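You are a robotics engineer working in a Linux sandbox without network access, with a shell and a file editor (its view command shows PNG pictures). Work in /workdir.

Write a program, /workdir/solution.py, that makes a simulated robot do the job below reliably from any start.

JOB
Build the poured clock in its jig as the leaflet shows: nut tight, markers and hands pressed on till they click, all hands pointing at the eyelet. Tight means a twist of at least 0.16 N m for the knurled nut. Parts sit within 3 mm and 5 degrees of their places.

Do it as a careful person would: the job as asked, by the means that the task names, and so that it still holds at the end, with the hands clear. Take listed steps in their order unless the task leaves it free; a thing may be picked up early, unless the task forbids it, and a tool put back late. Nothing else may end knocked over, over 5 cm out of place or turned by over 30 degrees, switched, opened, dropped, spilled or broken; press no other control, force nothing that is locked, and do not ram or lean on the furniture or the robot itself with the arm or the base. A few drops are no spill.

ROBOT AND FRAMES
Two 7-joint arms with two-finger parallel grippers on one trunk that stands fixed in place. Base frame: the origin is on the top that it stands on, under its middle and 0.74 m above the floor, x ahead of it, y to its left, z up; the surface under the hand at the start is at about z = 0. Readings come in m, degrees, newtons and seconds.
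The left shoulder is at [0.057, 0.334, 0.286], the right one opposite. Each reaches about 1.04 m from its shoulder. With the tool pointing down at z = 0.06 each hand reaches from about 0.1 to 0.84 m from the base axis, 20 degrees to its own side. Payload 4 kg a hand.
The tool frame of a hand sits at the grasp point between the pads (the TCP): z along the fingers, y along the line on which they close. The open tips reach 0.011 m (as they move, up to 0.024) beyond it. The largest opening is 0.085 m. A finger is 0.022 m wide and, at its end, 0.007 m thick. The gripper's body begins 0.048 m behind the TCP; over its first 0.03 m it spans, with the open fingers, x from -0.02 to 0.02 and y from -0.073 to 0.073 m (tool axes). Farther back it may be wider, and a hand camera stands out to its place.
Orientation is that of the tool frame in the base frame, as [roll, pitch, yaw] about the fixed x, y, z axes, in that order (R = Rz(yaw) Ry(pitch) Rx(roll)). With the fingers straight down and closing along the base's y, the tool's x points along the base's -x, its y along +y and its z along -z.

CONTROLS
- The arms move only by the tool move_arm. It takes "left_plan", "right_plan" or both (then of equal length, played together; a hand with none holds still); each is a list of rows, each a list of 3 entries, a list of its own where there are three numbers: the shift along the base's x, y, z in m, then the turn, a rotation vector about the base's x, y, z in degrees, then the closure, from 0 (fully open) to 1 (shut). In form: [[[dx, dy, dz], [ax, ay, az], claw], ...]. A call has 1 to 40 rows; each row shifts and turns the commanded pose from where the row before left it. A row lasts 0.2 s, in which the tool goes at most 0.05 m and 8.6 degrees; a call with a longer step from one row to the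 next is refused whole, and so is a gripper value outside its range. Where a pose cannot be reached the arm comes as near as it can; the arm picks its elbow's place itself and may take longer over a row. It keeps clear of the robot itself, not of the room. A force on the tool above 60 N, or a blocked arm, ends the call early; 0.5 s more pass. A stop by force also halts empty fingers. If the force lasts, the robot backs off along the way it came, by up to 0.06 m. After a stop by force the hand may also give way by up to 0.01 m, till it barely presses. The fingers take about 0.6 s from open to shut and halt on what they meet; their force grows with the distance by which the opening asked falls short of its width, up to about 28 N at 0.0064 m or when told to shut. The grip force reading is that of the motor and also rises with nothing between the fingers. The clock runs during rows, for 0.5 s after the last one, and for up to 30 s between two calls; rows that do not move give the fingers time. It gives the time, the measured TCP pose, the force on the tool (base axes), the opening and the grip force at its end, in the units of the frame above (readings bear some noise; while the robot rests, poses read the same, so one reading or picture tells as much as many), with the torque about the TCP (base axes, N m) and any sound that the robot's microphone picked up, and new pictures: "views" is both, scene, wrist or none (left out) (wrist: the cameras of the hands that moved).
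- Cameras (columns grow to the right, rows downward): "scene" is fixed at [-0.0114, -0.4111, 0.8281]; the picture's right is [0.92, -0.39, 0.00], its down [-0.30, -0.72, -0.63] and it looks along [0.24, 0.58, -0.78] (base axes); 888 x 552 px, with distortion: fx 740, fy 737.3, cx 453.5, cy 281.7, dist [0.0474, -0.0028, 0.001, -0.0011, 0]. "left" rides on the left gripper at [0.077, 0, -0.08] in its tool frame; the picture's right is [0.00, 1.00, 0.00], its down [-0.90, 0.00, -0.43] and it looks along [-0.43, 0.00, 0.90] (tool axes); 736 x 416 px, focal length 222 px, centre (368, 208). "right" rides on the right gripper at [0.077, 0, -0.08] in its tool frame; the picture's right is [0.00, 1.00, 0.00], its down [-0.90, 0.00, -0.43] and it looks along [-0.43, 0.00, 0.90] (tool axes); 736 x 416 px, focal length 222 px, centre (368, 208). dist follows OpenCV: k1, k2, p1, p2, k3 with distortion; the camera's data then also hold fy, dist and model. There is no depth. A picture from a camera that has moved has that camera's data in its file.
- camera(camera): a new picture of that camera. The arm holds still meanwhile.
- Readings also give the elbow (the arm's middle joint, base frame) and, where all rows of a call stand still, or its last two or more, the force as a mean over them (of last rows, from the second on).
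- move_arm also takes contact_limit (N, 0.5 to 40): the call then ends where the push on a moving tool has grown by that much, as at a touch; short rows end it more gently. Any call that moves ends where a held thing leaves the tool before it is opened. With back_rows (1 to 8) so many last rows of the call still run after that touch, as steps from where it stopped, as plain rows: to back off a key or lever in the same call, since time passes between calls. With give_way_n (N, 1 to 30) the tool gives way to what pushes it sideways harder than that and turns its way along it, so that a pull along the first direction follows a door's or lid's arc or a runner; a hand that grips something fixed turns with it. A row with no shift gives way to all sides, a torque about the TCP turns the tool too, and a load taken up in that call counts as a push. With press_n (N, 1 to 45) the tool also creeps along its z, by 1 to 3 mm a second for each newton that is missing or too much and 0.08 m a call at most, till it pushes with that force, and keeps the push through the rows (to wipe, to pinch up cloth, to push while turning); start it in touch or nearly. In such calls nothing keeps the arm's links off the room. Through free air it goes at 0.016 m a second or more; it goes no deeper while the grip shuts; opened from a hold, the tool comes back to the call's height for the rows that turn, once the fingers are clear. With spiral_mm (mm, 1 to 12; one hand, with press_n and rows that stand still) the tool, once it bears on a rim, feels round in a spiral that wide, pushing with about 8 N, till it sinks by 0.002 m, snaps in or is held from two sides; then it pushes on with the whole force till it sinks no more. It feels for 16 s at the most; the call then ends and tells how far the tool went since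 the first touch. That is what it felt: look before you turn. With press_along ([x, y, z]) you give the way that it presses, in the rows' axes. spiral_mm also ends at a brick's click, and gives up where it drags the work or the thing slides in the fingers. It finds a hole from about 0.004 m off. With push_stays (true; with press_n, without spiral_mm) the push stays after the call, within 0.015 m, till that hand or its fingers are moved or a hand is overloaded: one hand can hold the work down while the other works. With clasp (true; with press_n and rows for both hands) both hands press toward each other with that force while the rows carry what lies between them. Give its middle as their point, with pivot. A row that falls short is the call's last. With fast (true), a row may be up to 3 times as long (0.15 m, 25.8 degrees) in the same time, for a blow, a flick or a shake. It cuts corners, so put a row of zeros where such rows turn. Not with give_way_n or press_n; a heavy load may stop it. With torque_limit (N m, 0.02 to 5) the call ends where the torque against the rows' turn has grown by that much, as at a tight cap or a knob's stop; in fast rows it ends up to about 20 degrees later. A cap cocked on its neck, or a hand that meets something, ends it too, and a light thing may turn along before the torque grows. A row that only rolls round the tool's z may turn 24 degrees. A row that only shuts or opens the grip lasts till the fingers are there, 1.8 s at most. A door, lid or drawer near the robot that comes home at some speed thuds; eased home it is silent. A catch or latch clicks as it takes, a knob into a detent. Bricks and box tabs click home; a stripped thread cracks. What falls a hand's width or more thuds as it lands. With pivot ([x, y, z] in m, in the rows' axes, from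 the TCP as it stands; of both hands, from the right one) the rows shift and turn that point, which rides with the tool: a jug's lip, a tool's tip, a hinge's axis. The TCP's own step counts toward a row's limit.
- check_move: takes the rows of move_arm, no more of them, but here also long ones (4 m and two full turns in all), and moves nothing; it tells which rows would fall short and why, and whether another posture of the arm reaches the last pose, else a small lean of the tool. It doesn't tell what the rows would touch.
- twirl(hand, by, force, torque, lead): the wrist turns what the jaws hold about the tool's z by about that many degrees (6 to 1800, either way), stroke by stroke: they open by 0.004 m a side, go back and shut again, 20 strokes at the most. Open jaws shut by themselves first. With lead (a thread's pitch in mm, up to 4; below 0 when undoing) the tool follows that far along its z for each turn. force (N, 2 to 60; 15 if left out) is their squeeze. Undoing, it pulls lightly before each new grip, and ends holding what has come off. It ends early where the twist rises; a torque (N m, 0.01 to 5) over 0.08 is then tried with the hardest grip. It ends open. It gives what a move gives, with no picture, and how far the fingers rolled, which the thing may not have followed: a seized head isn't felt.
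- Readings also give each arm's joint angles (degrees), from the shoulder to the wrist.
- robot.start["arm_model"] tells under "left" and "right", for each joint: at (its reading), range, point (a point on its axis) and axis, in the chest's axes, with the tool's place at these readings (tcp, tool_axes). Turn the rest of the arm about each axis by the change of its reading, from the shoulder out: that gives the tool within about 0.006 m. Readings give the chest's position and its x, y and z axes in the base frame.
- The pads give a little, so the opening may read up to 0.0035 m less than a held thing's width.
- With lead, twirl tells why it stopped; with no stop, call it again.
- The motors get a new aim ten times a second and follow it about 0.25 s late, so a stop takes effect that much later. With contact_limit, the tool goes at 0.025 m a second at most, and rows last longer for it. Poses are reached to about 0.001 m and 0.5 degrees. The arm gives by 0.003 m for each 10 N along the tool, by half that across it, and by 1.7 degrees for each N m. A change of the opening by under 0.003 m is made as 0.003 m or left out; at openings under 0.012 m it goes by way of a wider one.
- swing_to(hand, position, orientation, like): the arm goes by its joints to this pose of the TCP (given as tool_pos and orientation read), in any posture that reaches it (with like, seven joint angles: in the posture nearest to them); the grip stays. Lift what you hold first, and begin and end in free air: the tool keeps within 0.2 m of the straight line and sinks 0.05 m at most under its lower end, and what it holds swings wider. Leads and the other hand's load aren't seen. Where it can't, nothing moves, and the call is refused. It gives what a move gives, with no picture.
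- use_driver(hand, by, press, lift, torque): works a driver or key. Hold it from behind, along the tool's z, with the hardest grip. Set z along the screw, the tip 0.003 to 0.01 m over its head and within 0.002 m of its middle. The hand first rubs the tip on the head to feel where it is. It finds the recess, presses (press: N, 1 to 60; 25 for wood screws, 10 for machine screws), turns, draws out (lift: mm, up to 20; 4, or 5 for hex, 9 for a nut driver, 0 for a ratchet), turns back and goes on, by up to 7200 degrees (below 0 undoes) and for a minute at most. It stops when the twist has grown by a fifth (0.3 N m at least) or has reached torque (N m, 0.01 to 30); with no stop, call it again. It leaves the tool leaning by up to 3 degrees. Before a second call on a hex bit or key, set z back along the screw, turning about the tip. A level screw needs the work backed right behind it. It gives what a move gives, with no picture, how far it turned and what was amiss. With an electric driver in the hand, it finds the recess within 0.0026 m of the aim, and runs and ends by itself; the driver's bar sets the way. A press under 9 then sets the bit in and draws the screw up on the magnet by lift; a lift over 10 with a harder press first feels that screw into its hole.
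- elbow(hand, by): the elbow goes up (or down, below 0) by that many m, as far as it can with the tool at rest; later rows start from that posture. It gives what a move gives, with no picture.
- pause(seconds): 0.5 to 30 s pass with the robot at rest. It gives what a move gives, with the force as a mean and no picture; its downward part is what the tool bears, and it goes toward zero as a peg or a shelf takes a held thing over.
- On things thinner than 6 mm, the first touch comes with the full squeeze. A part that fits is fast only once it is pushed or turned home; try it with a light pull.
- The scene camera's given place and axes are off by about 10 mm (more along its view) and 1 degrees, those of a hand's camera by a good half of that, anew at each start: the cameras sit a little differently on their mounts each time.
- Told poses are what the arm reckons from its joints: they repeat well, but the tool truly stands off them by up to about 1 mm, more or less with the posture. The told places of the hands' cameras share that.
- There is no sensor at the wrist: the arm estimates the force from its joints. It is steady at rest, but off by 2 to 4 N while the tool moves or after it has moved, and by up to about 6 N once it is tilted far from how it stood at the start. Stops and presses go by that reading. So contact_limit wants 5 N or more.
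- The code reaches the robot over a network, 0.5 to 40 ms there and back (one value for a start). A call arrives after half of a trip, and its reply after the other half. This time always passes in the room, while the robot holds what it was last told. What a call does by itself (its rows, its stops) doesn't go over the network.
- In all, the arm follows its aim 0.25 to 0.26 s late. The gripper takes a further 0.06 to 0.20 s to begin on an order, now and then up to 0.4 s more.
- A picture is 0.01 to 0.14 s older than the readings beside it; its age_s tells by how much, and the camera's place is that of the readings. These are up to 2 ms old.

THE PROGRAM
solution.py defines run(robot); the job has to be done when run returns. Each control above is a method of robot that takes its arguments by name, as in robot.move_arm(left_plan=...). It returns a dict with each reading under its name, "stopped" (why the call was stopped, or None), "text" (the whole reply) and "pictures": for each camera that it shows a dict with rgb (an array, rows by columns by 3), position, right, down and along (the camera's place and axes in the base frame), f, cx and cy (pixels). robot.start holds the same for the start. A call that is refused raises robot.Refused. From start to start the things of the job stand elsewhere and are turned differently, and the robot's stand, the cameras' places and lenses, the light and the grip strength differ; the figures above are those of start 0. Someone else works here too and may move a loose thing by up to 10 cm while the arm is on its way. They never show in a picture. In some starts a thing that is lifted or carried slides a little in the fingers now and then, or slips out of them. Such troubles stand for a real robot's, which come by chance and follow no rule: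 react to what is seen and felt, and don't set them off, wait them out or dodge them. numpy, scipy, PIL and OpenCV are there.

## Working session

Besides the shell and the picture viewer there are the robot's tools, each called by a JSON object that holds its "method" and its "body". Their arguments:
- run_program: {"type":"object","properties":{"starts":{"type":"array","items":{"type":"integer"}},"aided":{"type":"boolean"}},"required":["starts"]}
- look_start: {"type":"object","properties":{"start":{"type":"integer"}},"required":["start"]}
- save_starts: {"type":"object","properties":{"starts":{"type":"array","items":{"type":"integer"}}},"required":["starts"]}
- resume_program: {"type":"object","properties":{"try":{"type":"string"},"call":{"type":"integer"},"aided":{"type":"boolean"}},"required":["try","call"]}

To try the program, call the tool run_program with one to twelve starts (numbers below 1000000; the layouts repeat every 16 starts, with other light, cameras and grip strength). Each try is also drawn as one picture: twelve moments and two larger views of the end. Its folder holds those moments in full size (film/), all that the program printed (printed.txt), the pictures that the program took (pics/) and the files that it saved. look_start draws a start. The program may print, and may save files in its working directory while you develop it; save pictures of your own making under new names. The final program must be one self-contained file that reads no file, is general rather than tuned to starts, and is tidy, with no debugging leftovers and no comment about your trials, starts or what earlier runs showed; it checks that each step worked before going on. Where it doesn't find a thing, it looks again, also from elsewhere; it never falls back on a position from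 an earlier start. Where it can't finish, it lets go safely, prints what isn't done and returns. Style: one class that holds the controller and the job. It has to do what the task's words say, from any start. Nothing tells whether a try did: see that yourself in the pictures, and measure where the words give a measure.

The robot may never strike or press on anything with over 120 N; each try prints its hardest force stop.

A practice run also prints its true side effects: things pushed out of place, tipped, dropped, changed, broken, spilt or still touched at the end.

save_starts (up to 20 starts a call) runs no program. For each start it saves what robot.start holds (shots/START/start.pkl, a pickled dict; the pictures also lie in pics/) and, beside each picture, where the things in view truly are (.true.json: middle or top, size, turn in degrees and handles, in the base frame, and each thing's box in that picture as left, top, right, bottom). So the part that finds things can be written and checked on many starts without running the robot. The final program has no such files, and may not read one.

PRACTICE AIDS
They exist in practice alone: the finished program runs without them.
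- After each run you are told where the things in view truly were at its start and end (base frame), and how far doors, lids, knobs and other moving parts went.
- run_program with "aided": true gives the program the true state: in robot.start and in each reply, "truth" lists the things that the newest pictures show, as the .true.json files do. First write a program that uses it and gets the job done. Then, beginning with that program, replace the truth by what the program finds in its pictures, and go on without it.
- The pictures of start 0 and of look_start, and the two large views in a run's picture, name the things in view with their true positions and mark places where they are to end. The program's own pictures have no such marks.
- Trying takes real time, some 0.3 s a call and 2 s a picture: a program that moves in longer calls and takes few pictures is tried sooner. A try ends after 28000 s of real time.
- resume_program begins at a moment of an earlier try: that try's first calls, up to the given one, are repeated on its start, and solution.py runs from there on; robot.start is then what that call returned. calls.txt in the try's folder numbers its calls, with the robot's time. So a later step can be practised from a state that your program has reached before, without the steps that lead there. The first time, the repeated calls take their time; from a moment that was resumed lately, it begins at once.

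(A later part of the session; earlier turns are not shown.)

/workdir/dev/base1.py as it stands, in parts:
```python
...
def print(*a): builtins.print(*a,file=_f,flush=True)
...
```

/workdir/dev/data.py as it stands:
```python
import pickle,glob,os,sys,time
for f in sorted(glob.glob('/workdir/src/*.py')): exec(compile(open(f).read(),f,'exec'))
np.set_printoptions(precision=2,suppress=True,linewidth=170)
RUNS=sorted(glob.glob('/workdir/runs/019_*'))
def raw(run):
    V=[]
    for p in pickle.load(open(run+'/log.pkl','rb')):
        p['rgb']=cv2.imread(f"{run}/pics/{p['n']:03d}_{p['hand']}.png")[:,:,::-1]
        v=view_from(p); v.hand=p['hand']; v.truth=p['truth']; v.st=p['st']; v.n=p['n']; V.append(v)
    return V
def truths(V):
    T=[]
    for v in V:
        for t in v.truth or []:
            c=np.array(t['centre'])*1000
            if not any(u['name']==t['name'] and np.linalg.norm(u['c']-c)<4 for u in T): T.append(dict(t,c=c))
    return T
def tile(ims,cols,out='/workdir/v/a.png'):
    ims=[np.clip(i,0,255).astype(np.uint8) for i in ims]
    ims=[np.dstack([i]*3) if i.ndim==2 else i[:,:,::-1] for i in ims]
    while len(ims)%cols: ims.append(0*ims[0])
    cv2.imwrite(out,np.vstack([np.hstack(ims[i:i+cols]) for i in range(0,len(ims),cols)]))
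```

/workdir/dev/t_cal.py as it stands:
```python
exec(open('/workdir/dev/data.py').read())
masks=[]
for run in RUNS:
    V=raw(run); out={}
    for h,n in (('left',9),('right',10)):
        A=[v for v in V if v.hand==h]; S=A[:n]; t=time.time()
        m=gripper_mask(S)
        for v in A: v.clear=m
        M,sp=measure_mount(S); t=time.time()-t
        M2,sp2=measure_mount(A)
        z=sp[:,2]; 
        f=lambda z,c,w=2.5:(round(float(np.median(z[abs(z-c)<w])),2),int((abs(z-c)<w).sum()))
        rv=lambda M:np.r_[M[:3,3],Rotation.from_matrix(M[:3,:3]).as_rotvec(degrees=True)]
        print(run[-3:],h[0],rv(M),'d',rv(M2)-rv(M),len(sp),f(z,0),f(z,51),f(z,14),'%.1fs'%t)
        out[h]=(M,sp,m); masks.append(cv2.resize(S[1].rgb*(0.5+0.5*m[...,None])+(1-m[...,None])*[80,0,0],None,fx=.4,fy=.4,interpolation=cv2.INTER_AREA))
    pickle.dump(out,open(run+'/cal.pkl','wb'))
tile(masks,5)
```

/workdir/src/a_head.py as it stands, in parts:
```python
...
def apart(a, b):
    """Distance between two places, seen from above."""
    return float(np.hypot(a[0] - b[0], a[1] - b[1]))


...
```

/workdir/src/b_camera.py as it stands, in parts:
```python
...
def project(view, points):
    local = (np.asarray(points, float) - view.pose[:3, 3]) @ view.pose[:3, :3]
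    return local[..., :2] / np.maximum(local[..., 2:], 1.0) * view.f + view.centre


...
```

View /workdir/v/a.png

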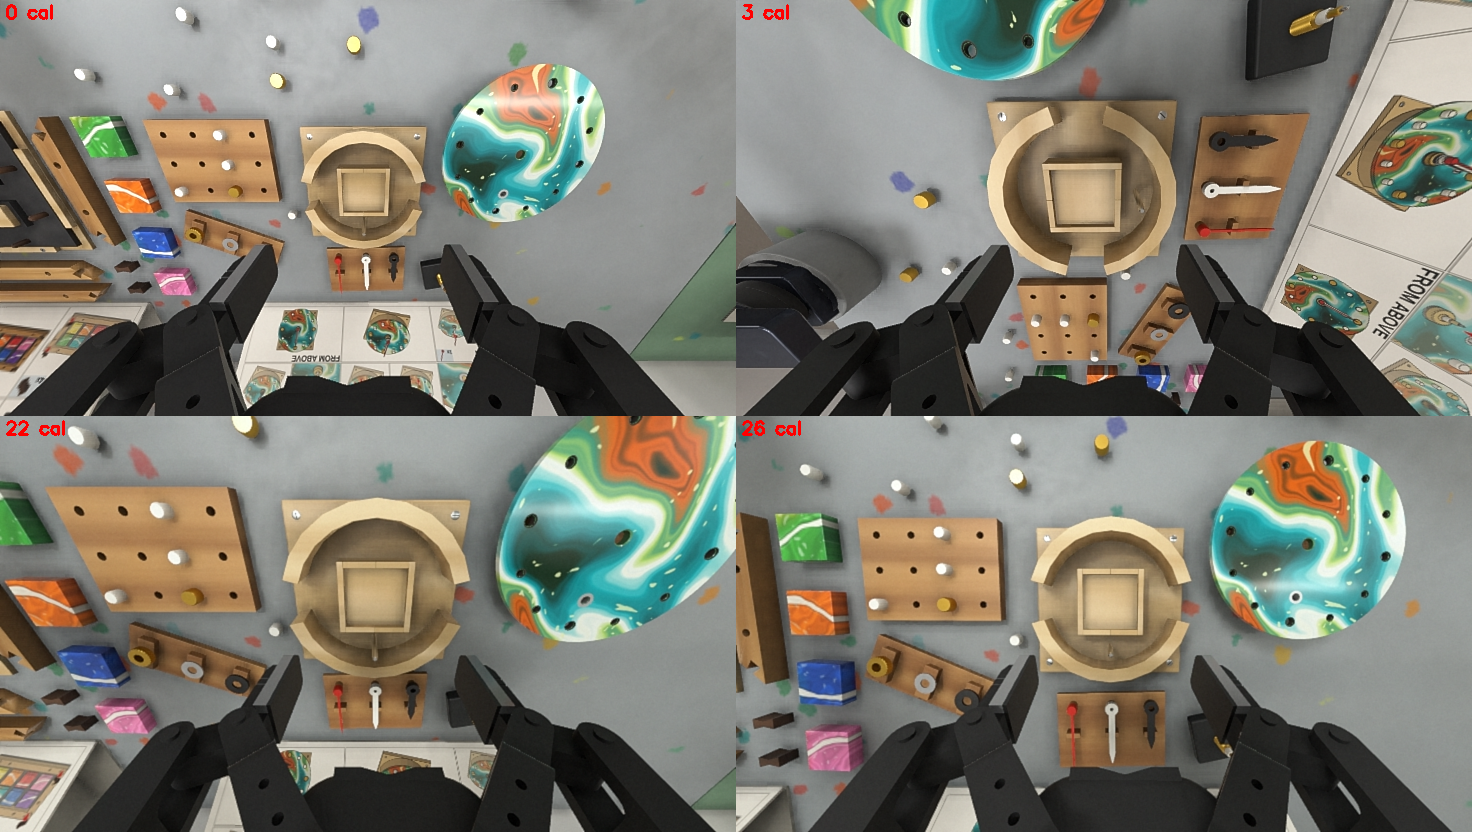

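```bash
cd /workdir && ls runs/019_start114/pics | head -9 | tr '\n' ' '; python - <<'EOF'
s=open('dev/data.py').read()
s=s.replace("""    for p in pickle.load(open(run+'/log.pkl','rb')):
        p['rgb']=cv2.imread(f"{run}/pics/{p['n']:03d}_{p['hand']}.png")[:,:,::-1]""","""    files=sorted([f for f in glob.glob(run+'/pics/*.png') if not os.path.basename(f).startswith('000')],key=lambda f:int(os.path.basename(f).split('_')[0]))
    P=pickle.load(open(run+'/log.pkl','rb')); files=files[-len(P):]
    for p,f in zip(P,files):
        p['rgb']=cv2.imread(f)[:,:,::-1]""")
open('dev/data.py','w').write(s)
EOF
python dev/t_cal.py
```

```text
000_left.json 000_left.png 000_right.json 000_right.png 000_scene.json 000_scene.png 007_left.json 007_left.png 012_left.json 114 l [-2.69  0.23  1.56 -0.45 -0.13  0.04] d [ 0.03  0.1  -0.25 -0.02 -0.01  0.01] 362 (1.21, 3) (50.42, 204) (16.1, 15) 1.9s
114 r [-0.77  1.24 -9.87 -0.36 -0.49 -0.13] d [-0.06  0.08 -0.18 -0.    0.   -0.01] 407 (1.01, 20) (51.53, 12) (15.26, 88) 2.6s
115 l [ 0.93  2.11 -4.3   0.38 -0.42 -0.72] d [ 0.26  0.13  0.07  0.04 -0.04 -0.  ] 253 (0.43, 15) (50.58, 139) (15.16, 4) 1.2s/workdir/src/b_camera.py:74: RuntimeWarning: invalid value encountered in divide
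  return views[0].f * (normals[:, 0] * ways[:, 1]).sum(1) / np.linalg.norm(normals, axis=(1, 2))
Traceback (most recent call last):
  File "/workdir/dev/t_cal.py", line 10, in <module>
    M2,sp2=measure_mount(A)
           ~~~~~~~~~~~~~^^^
  File "/workdir/src/b_camera.py", line 78, in measure_mount
    x = least_squares(misses, x, loss="cauchy", f_scale=scale, x_scale=[3, 3, 3, 1, 1, 1]).x
        ~~~~~~~~~~~~~^^^^^^^^^^^^^^^^^^^^^^^^^^^^^^^^^^^^^^^^^^^^^^^^^^^^^^^^^^^^^^^^^^^^^
ValueError: Residuals are not finite in the initial point.
```

View /workdir/v/a.png

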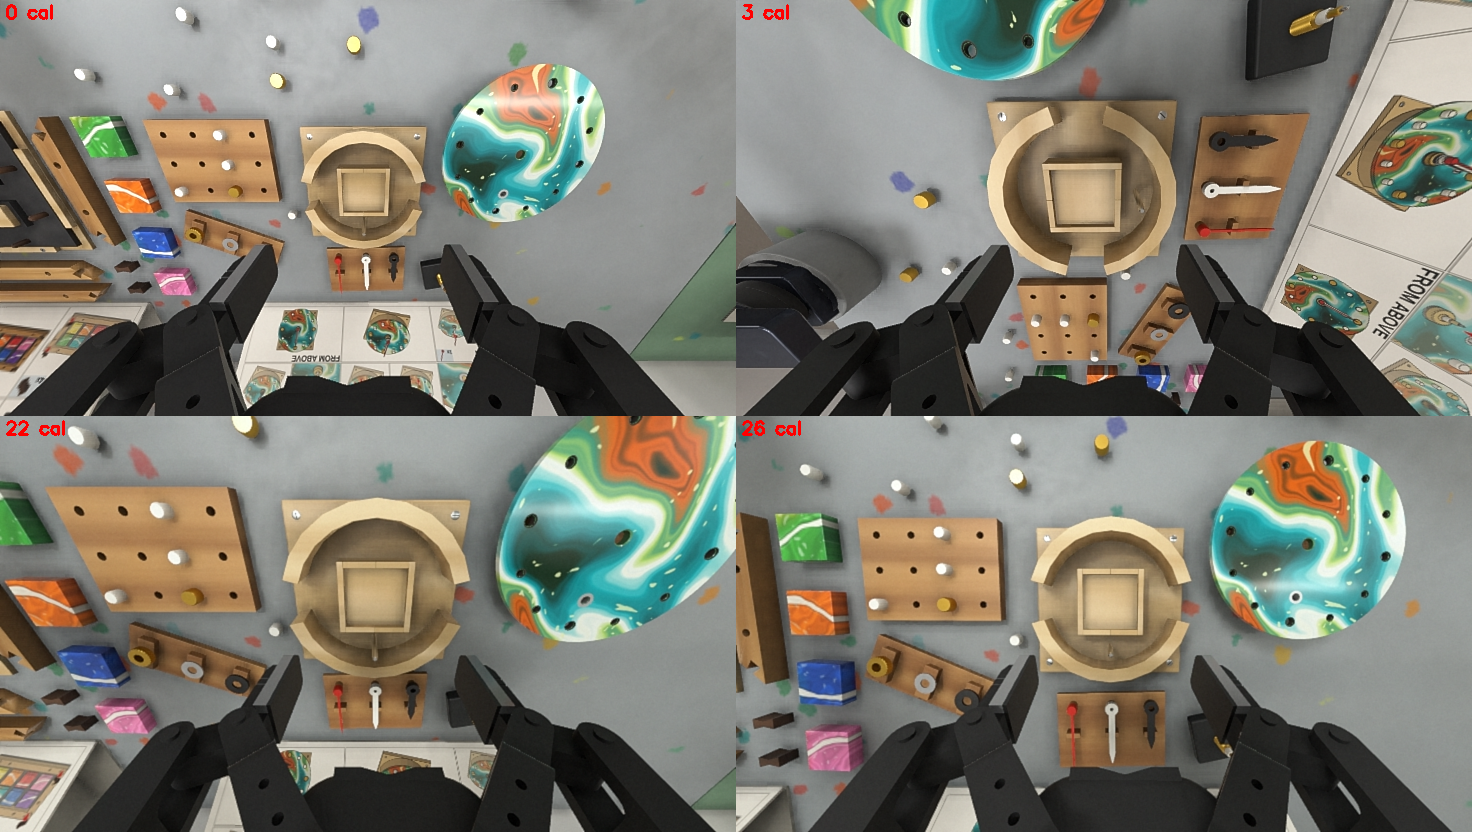

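```bash
cd /workdir && sed -i 's|/ np.linalg.norm(normals, axis=(1, 2))|/ (np.linalg.norm(normals, axis=(1, 2)) + 1e-6)|' src/b_camera.py && python dev/t_cal.py
```

```text
114 l [-2.69  0.23  1.56 -0.45 -0.13  0.04] d [ 0.03  0.1  -0.25 -0.02 -0.01  0.01] 362 (1.21, 3) (50.42, 204) (16.1, 15) 1.8s
114 r [-0.77  1.24 -9.87 -0.36 -0.49 -0.13] d [-0.06  0.08 -0.18 -0.    0.   -0.01] 407 (1.01, 20) (51.53, 12) (15.26, 88) 1.8s
115 l [ 0.93  2.11 -4.3   0.38 -0.42 -0.72] d [ 0.26  0.13  0.07  0.04 -0.04 -0.  ] 253 (0.43, 15) (50.58, 139) (15.16, 4) 0.8s
115 r [-3.53  3.36  5.1   0.33  0.67 -0.27] d [ 3.31 -3.22 -5.07 -1.12 -0.77  0.07] 317 (1.54, 5) (52.47, 12) (15.78, 40) 2.2s
117 l [  3.53 -10.42  -7.95   0.17   0.17   0.18] d [ 0.19  0.41 -0.06  0.06 -0.01 -0.01] 265 (0.25, 24) (50.78, 161) (13.65, 7) 1.0s
117 r [ 2.1  -4.09  1.64  0.35 -0.07  0.36] d [-0.28  0.2  -0.4   0.    0.05  0.02] 312 (-0.7, 21) (51.49, 5) (15.46, 111) 2.5s
118 l [-0.74 -4.72 18.17  0.16  0.34 -0.39] d [-0.11  0.22  0.02  0.06  0.02  0.01] 409 (-0.94, 19) (50.69, 337) (13.97, 8) 2.5s
118 r [-0.28  1.32  4.62 -0.   -0.19  0.24] d [-0.22 -0.18  0.03  0.    0.05 -0.  ] 307 (1.37, 9) (52.59, 60) (15.6, 22) 2.6s
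119 l [-2.44 -8.12 -0.4   0.32  0.3  -0.03] d [-0.02  0.05 -0.11 -0.01 -0.    0.02] 413 (-0.8, 8) (49.53, 178) (13.66, 14) 2.9s
119 r [-3.46 -2.82 -2.55  0.51  0.28  0.13] d [ 0.12  0.62  2.55  0.33 -0.   -0.01] 264 (2.18, 5) (52.88, 9) (15.09, 24) 1.9s
120 l [ 0.27  0.23 -7.04  0.3  -0.01 -0.19] d [-0.11  0.01  0.   -0.    0.02  0.01] 381 (-0.2, 25) (50.7, 180) (14.3, 12) 3.1s
120 r [-0.05  0.16 -0.11  0.08  0.1  -0.06] d [-0.25 -0.19 -0.5  -0.06  0.05  0.02] 403 (0.4, 33) (49.82, 1) (15.42, 97) 3.8s
121 l [-4.58 -1.74 -3.1  -0.19 -0.48  0.14] d [-0.01 -0.05  0.03 -0.01  0.    0.01] 462 (-0.08, 33) (50.58, 232) (14.73, 13) 1.9s
121 r [-4.31  1.68 -5.01 -0.31  0.12  0.04] d [ 3.26 -1.14  4.48  0.16 -0.62  0.07] 304 (1.05, 46) (50.95, 4) (15.1, 49) 1.9s
123 l [-1.7  -0.74  3.37 -0.56  0.19  0.12] d [ 0.03  1.33 -0.15  0.28 -0.01  0.08] 380 (0.64, 26) (51.21, 208) (14.51, 8) 1.2s
123 r [ -9.02   2.02 -11.52  -0.64   0.18  -0.32] d [ 3.64 -0.18 11.42  0.41 -0.6  -0.06] 321 (0.87, 18) (51.44, 31) (14.94, 50) 3.9s
126 l [ 2.4   1.81  8.82  0.    0.13 -0.29] d [ 0.01 -0.05  0.03  0.    0.   -0.01] 270 (-0.18, 22) (50.41, 156) (15.09, 5) 0.8s
126 r [ 2.48 -1.81  0.35 -0.06  0.03 -0.12] d [-0.32 -1.18  0.03 -0.26  0.06  0.03] 439 (0.72, 13) (51.19, 15) (15.09, 48) 3.1s
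127 l [ 0.83  4.28 -9.05  0.08 -0.16 -0.07] d [ 0.08 -0.19 -0.08 -0.05 -0.01  0.01] 524 (-0.26, 8) (50.77, 178) (14.22, 31) 2.2s
127 r [ 2.75  0.95 -1.99  0.49  0.48  0.06] d [ 0.01  0.12 -0.09  0.02 -0.01  0.01] 222 (1.24, 17) (52.76, 1) (15.44, 53) 1.2s
```

View /workdir/v/a.png

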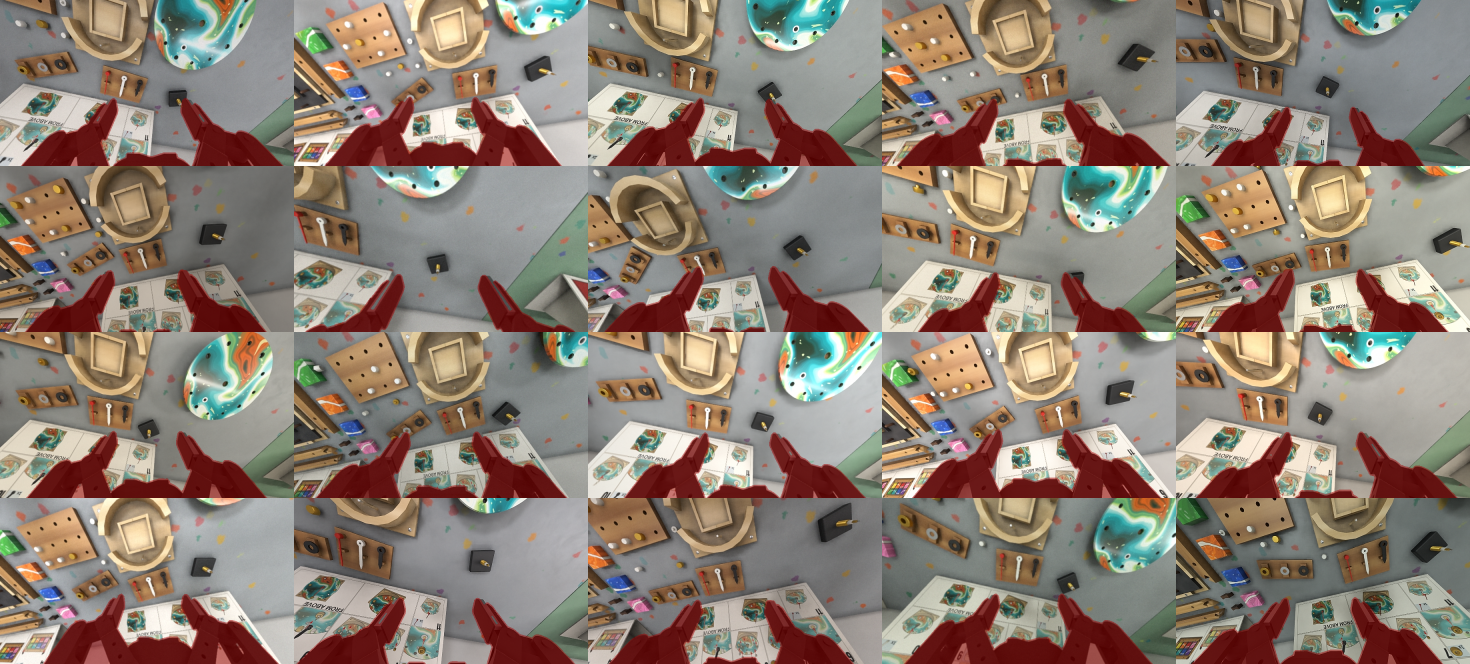

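```bash
cd /workdir && cat >> dev/data.py <<'EOF'
def load(run):
    V=raw(run); cal=pickle.load(open(run+'/cal.pkl','rb'))
    for v in V:
        v.pose=v.told@cal[v.hand][0]; v.clear=cal[v.hand][2]
    L=[v for v in V if v.hand=='left']; R=[v for v in V if v.hand=='right']
    return SimpleNamespace(all=V,survey=L[:9]+R[:10],close=L[9:]+R[10:],truth=truths(V),name=run[-3:],cal=cal)
def crop(v,p,half=30,z=3):
    c=project(v,p); M=np.array([[z,0,half*z-c[0]*z],[0,z,half*z-c[1]*z]],float)
    return cv2.warpAffine(v.rgb,M,(2*half*z,2*half*z),flags=cv2.INTER_CUBIC),M
def tcp(v): return np.array(v.st[v.hand+'_tool_pos'])*1000
EOF
cat > dev/t.py <<'EOF'
exec(open('/workdir/dev/data.py').read())
ims=[]
for run in RUNS:
    D=load(run)
    for t in D.truth:
        if 'marker' in t['name'] and t['tilt']>20:
            for v in D.close:
                if apart(tcp(v),t['c'])<5: ims.append(crop(v,t['c'],27,3)[0])
tile(ims,9)
EOF
python dev/t.py
```

```text
(no output)
```

View /workdir/v/a.png

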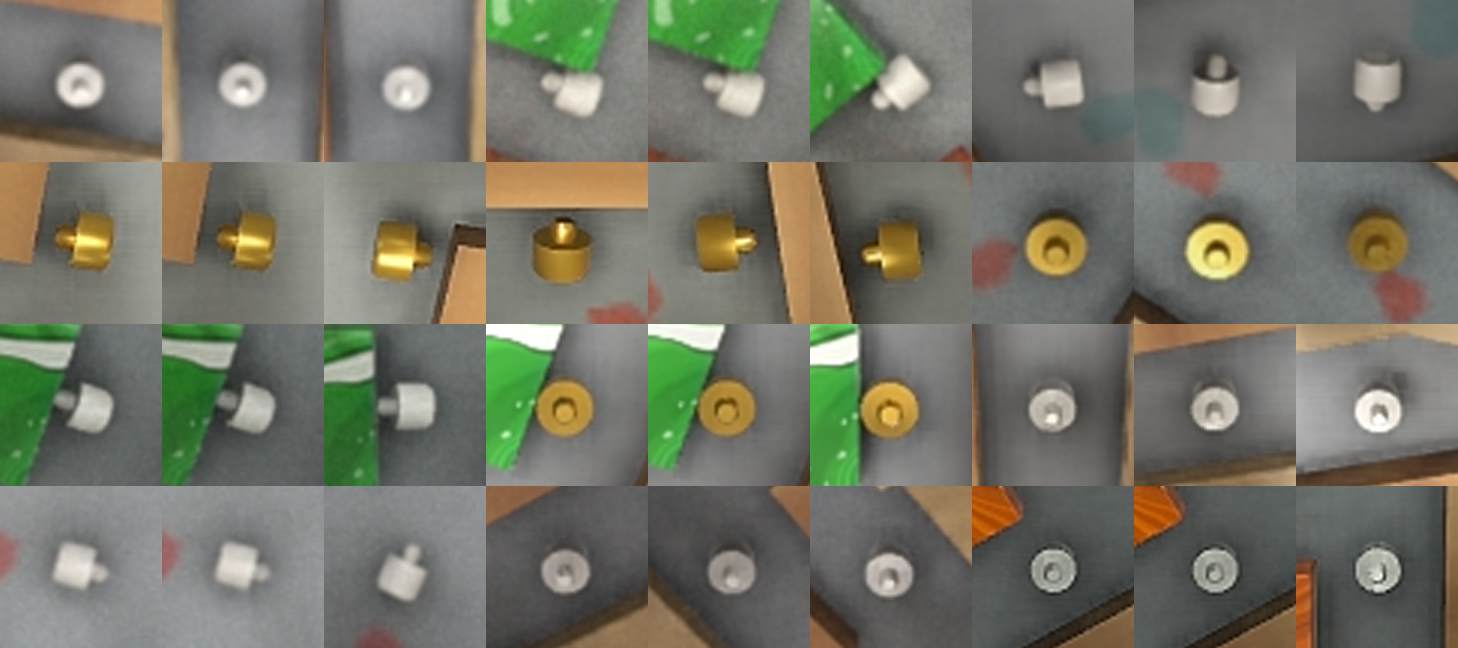

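```bash
cd /workdir && cat dev/m1.py dev/m3.py | cut -c1-230 | head -70; cat > dev/t.py <<'EOF'
exec(open('/workdir/dev/data.py').read())
ims=[]
for run in (RUNS[0],RUNS[4],RUNS[7]):
    D=load(run)
    for nm in ('minute','steel','movement'):
        t=[t for t in D.truth if nm in t['name']][0]
        v=min(D.close,key=lambda v:apart(tcp(v),t['c']))
        ims.append(crop(v,t['c'],80,3)[0][60:-60])
tile(ims,3)
EOF
python dev/t.py
```

```text
import sys;sys.path.insert(0,'dev')
from vis import *
W,M=load0();L=W['left'];R=W['right']
o=12
def px(u,v,col,row): return np.array([(u-578*col)/1.7+368-170,(v-510*row)/1.7+195-150])
print('wall corner',tri([(L[o+10],px(1601,205,2,0)),(L[o+11],px(458,692,0,1)),(L[o+9],px(933,104,1,0)),(L[o+8],px(203,123,0,0))]))
print('wall corner in',tri([(L[o+10],px(1573,212,2,0)),(L[o+11],px(429,701,0,1)),(L[o+9],px(915,132,1,0))]))
print('wall corner2',tri([(L[o+10],px(1270,205,2,0)),(L[o+11],px(96,694,0,1))]))
print('pocket',tri([(L[o+10],px(1506,172,2,0)),(L[o+11],px(351,672,0,1)),(L[o+9],px(836,154,1,0)),(L[o+8],px(181,205,0,0))]))
print('pocket3',tri([(L[o+10],px(1376,296,2,0)),(L[o+11],px(204,819,0,1)),(L[o+9],px(843,314,1,0)),(L[o+8],px(307,306,0,0))]))
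print('base',tri([(L[o+10],px(1603,65,2,0)),(L[o+11],px(436,594,0,1)),(L[o+8],px(63,68,0,0))]))
print('pin',tri([(L[o+10],px(1437,344,2,0)),(L[o+11],px(277,862,0,1)),(L[o+9],px(906,324,1,0)),(L[o+8],px(349,298,0,0))]))
print('screw',tri([(L[o+10],px(1576,89,2,0)),(L[o+9],px(830,12,1,0)),(L[o+8],px(96,97,0,0))]))
print('eye',tri([(L[o+12],px(840,886,1,1)),(L[o+13],px(1421,856,2,1))]),L[o+12].hit(px(840,886,1,1),51),L[o+12].hit(px(858,777,1,1),51),L[o+12].hit(px(832,939,1,1),51))
def face(x,v):
    z=x[3]
    return place([circ([0,0,z],x[4],120),circ([0,0,z],x[5],20),circ([x[6],0,z],x[7],14),circ([x[6],0,z],x[11],16)]+[circ([x[8]*np.cos(k*np.pi/6),x[8]*np.sin(k*np.pi/6),z],x[9+(k%3>0)],14) for k in range(12)],*x[:3])
x=fit(L[o+12:o+15],face,[260,285,-9,51,90,5.3,50,3.2,74,4.7,3.8,6])
show(L[o+12:o+14],face,x,260,260,3.4,2)
import sys;sys.path.insert(0,'dev')
from vis import *
W,M=load0();L=W['left'];R=W['right'];o=12
def hand(x,v):
    z,ro,ri,w,l1,l2,zb,w1=x[3:]
    A=[circ([0,0,z],ro,24,35,325)]+([circ([0,0,z],ri,14)] if ri>0.5 else [])
    for s in(1,-1): A+=[seg([ro+2,s*w,zb],[l1,s*w1,zb],14),seg([l1,s*w1,zb],[l2,0,zb],6)]
    return place(A,*x[:3])
vs=L[o+4:o+8]
def px(u,v,col,row): return np.array([(u-480*col)/2+368-120,(v-400*row)/2+195-100])
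X=[]
for nm,a,b,t,t2 in (('h',(376,510),(1560,508),(371,660),(1734,512)),('m',(232,514),(1580,605),(237,710),(1757,609)),('s',(86,517),(1593,663),(107,731),(1753,667))):
    h=tri([(vs[0],px(*a,0,1)),(vs[3],px(*b,3,1))]);t=tri([(vs[0],px(*t,0,1)),(vs[3],px(*t2,3,1))]);print(nm,h,t)
X=[fit(vs,hand,[438.5,149,1,19,9,3.5,4.5,38,50,18,4.5],reaches=(3,2,1.5,1,1)),
fit(vs,hand,[439.5,103,1,19,7.5,2,3.5,52,65,18,3.5],reaches=(3,2,1.5,1,1)),
fit(vs,hand,[440,57,1,22,5.5,0,1.3,60,72,18,1.2],reaches=(3,2,1.5,1,1),free=[0,1,2,3,4,6,9,10])]
show([vs[0],vs[2],vs[3]],lambda x,v:join([hand(x,v) for x in X]),0,230,160,4,2)
def ring(x,v): return join([circ(x[:3],x[3],30),circ(x[:3],x[4],16)])
vs=R[11:15]
for c in ([430,-66,20,13.5,5.3],[409,-113,19,11.5,5.3],[388,-161,25,11.5,5]):
    fit(vs,ring,c,reaches=(3,2,1.5,1,1))Traceback (most recent call last):
  File "/workdir/dev/t.py", line 6, in <module>
    t=[t for t in D.truth if nm in t['name']][0]
      ~~~~~~~~~~~~~~~~~~~~~~~~~~~~~~~~~~~~~~~^^^
IndexError: list index out of range
```

View /workdir/v/a.png

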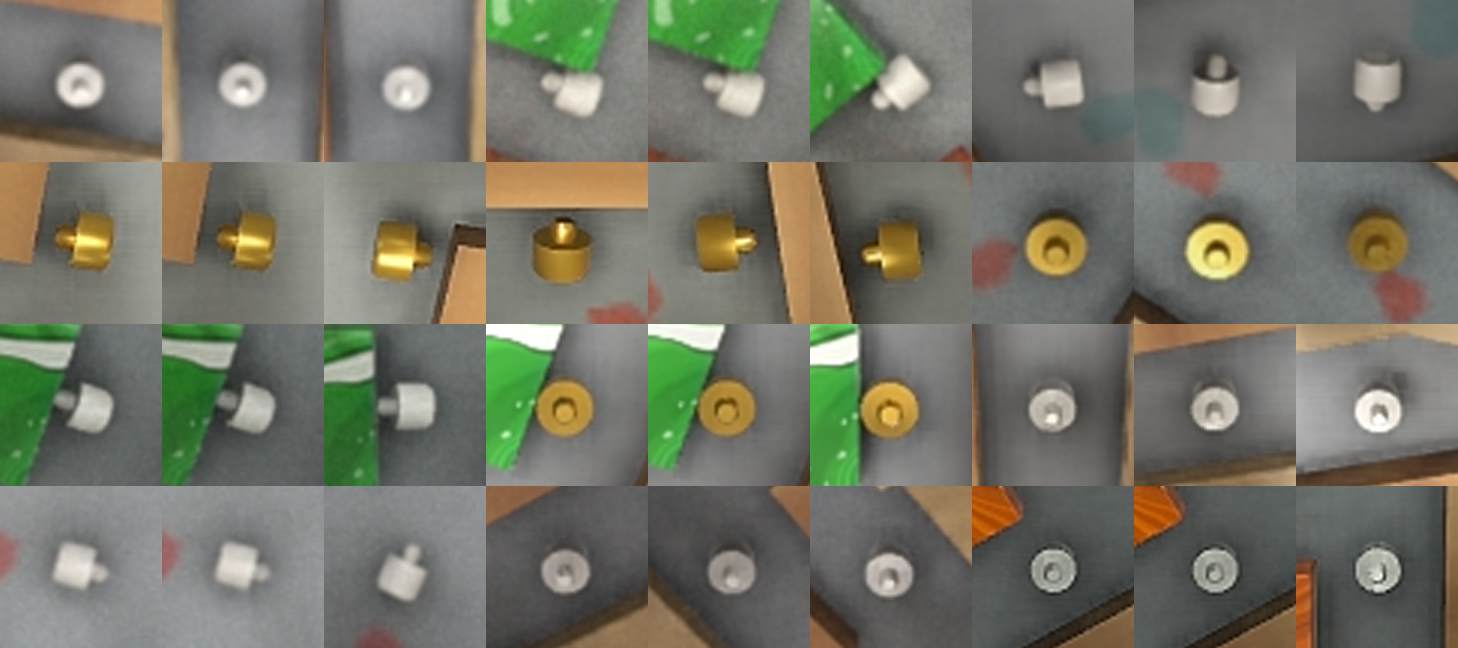

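```bash
cd /workdir && echo "if os.path.exists('/workdir/v/a.png'): os.remove('/workdir/v/a.png')" >> dev/data.py; cat > dev/t.py <<'EOF'
exec(open('/workdir/dev/data.py').read())
ims=[]
for run in (RUNS[1],RUNS[4],RUNS[7]):
    D=load(run)
    for nm in ('minute','steel','movement'):
        t=[t for t in D.truth if nm in t['name']][0]
        v=min(D.close,key=lambda v:apart(tcp(v),t['c']))
        ims.append(crop(v,t['c'],80,3)[0][70:-70])
tile(ims,3)
print([(r[-3:],[(t['name'][:4],t['c'],t['size'],t['yaw']) for t in truths(raw(r)) if 'hand' in t['name']]) for r in RUNS[1:3]])
EOF
python dev/t.py
```

```text
Traceback (most recent call last):
  File "/workdir/dev/t.py", line 6, in <module>
    t=[t for t in D.truth if nm in t['name']][0]
      ~~~~~~~~~~~~~~~~~~~~~~~~~~~~~~~~~~~~~~~^^^
IndexError: list index out of range
```

View /workdir/v/a.png

```text
The path /workdir/v/a.png does not exist. Please provide a valid path.
```

```bash
cd /workdir && cat > dev/t.py <<'EOF'
exec(open('/workdir/dev/data.py').read())
ims=[]
for run in RUNS:
    D=load(run)
    H=[(t['name'][:4],t['c'].round().tolist(),t['size'],t['yaw']) for t in D.truth if 'hand' in t['name']]
    if H: print(D.name,H)
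    if len(ims)<9 and any('minute' in t['name'] for t in D.truth):
      for nm in ('minute','steel','movement'):
        t=[t for t in D.truth if nm in t['name']][0]
        v=min(D.close,key=lambda v:apart(tcp(v),t['c']))
        ims.append(crop(v,t['c'],80,3)[0][70:-70])
tile(ims,3)
EOF
python dev/t.py
```

```text
115 [('hour', [451.0, 40.0, 17.0], [0.016, 0.058, 0.006], -91.0), ('minu', [459.0, -6.0, 17.0], [0.014, 0.073, 0.006], -91.0)]
119 [('hour', [460.0, 6.0, 17.0], [0.016, 0.058, 0.006], -96.0)]
121 [('hour', [459.0, 79.0, 17.0], [0.016, 0.058, 0.006], -86.0)]
```

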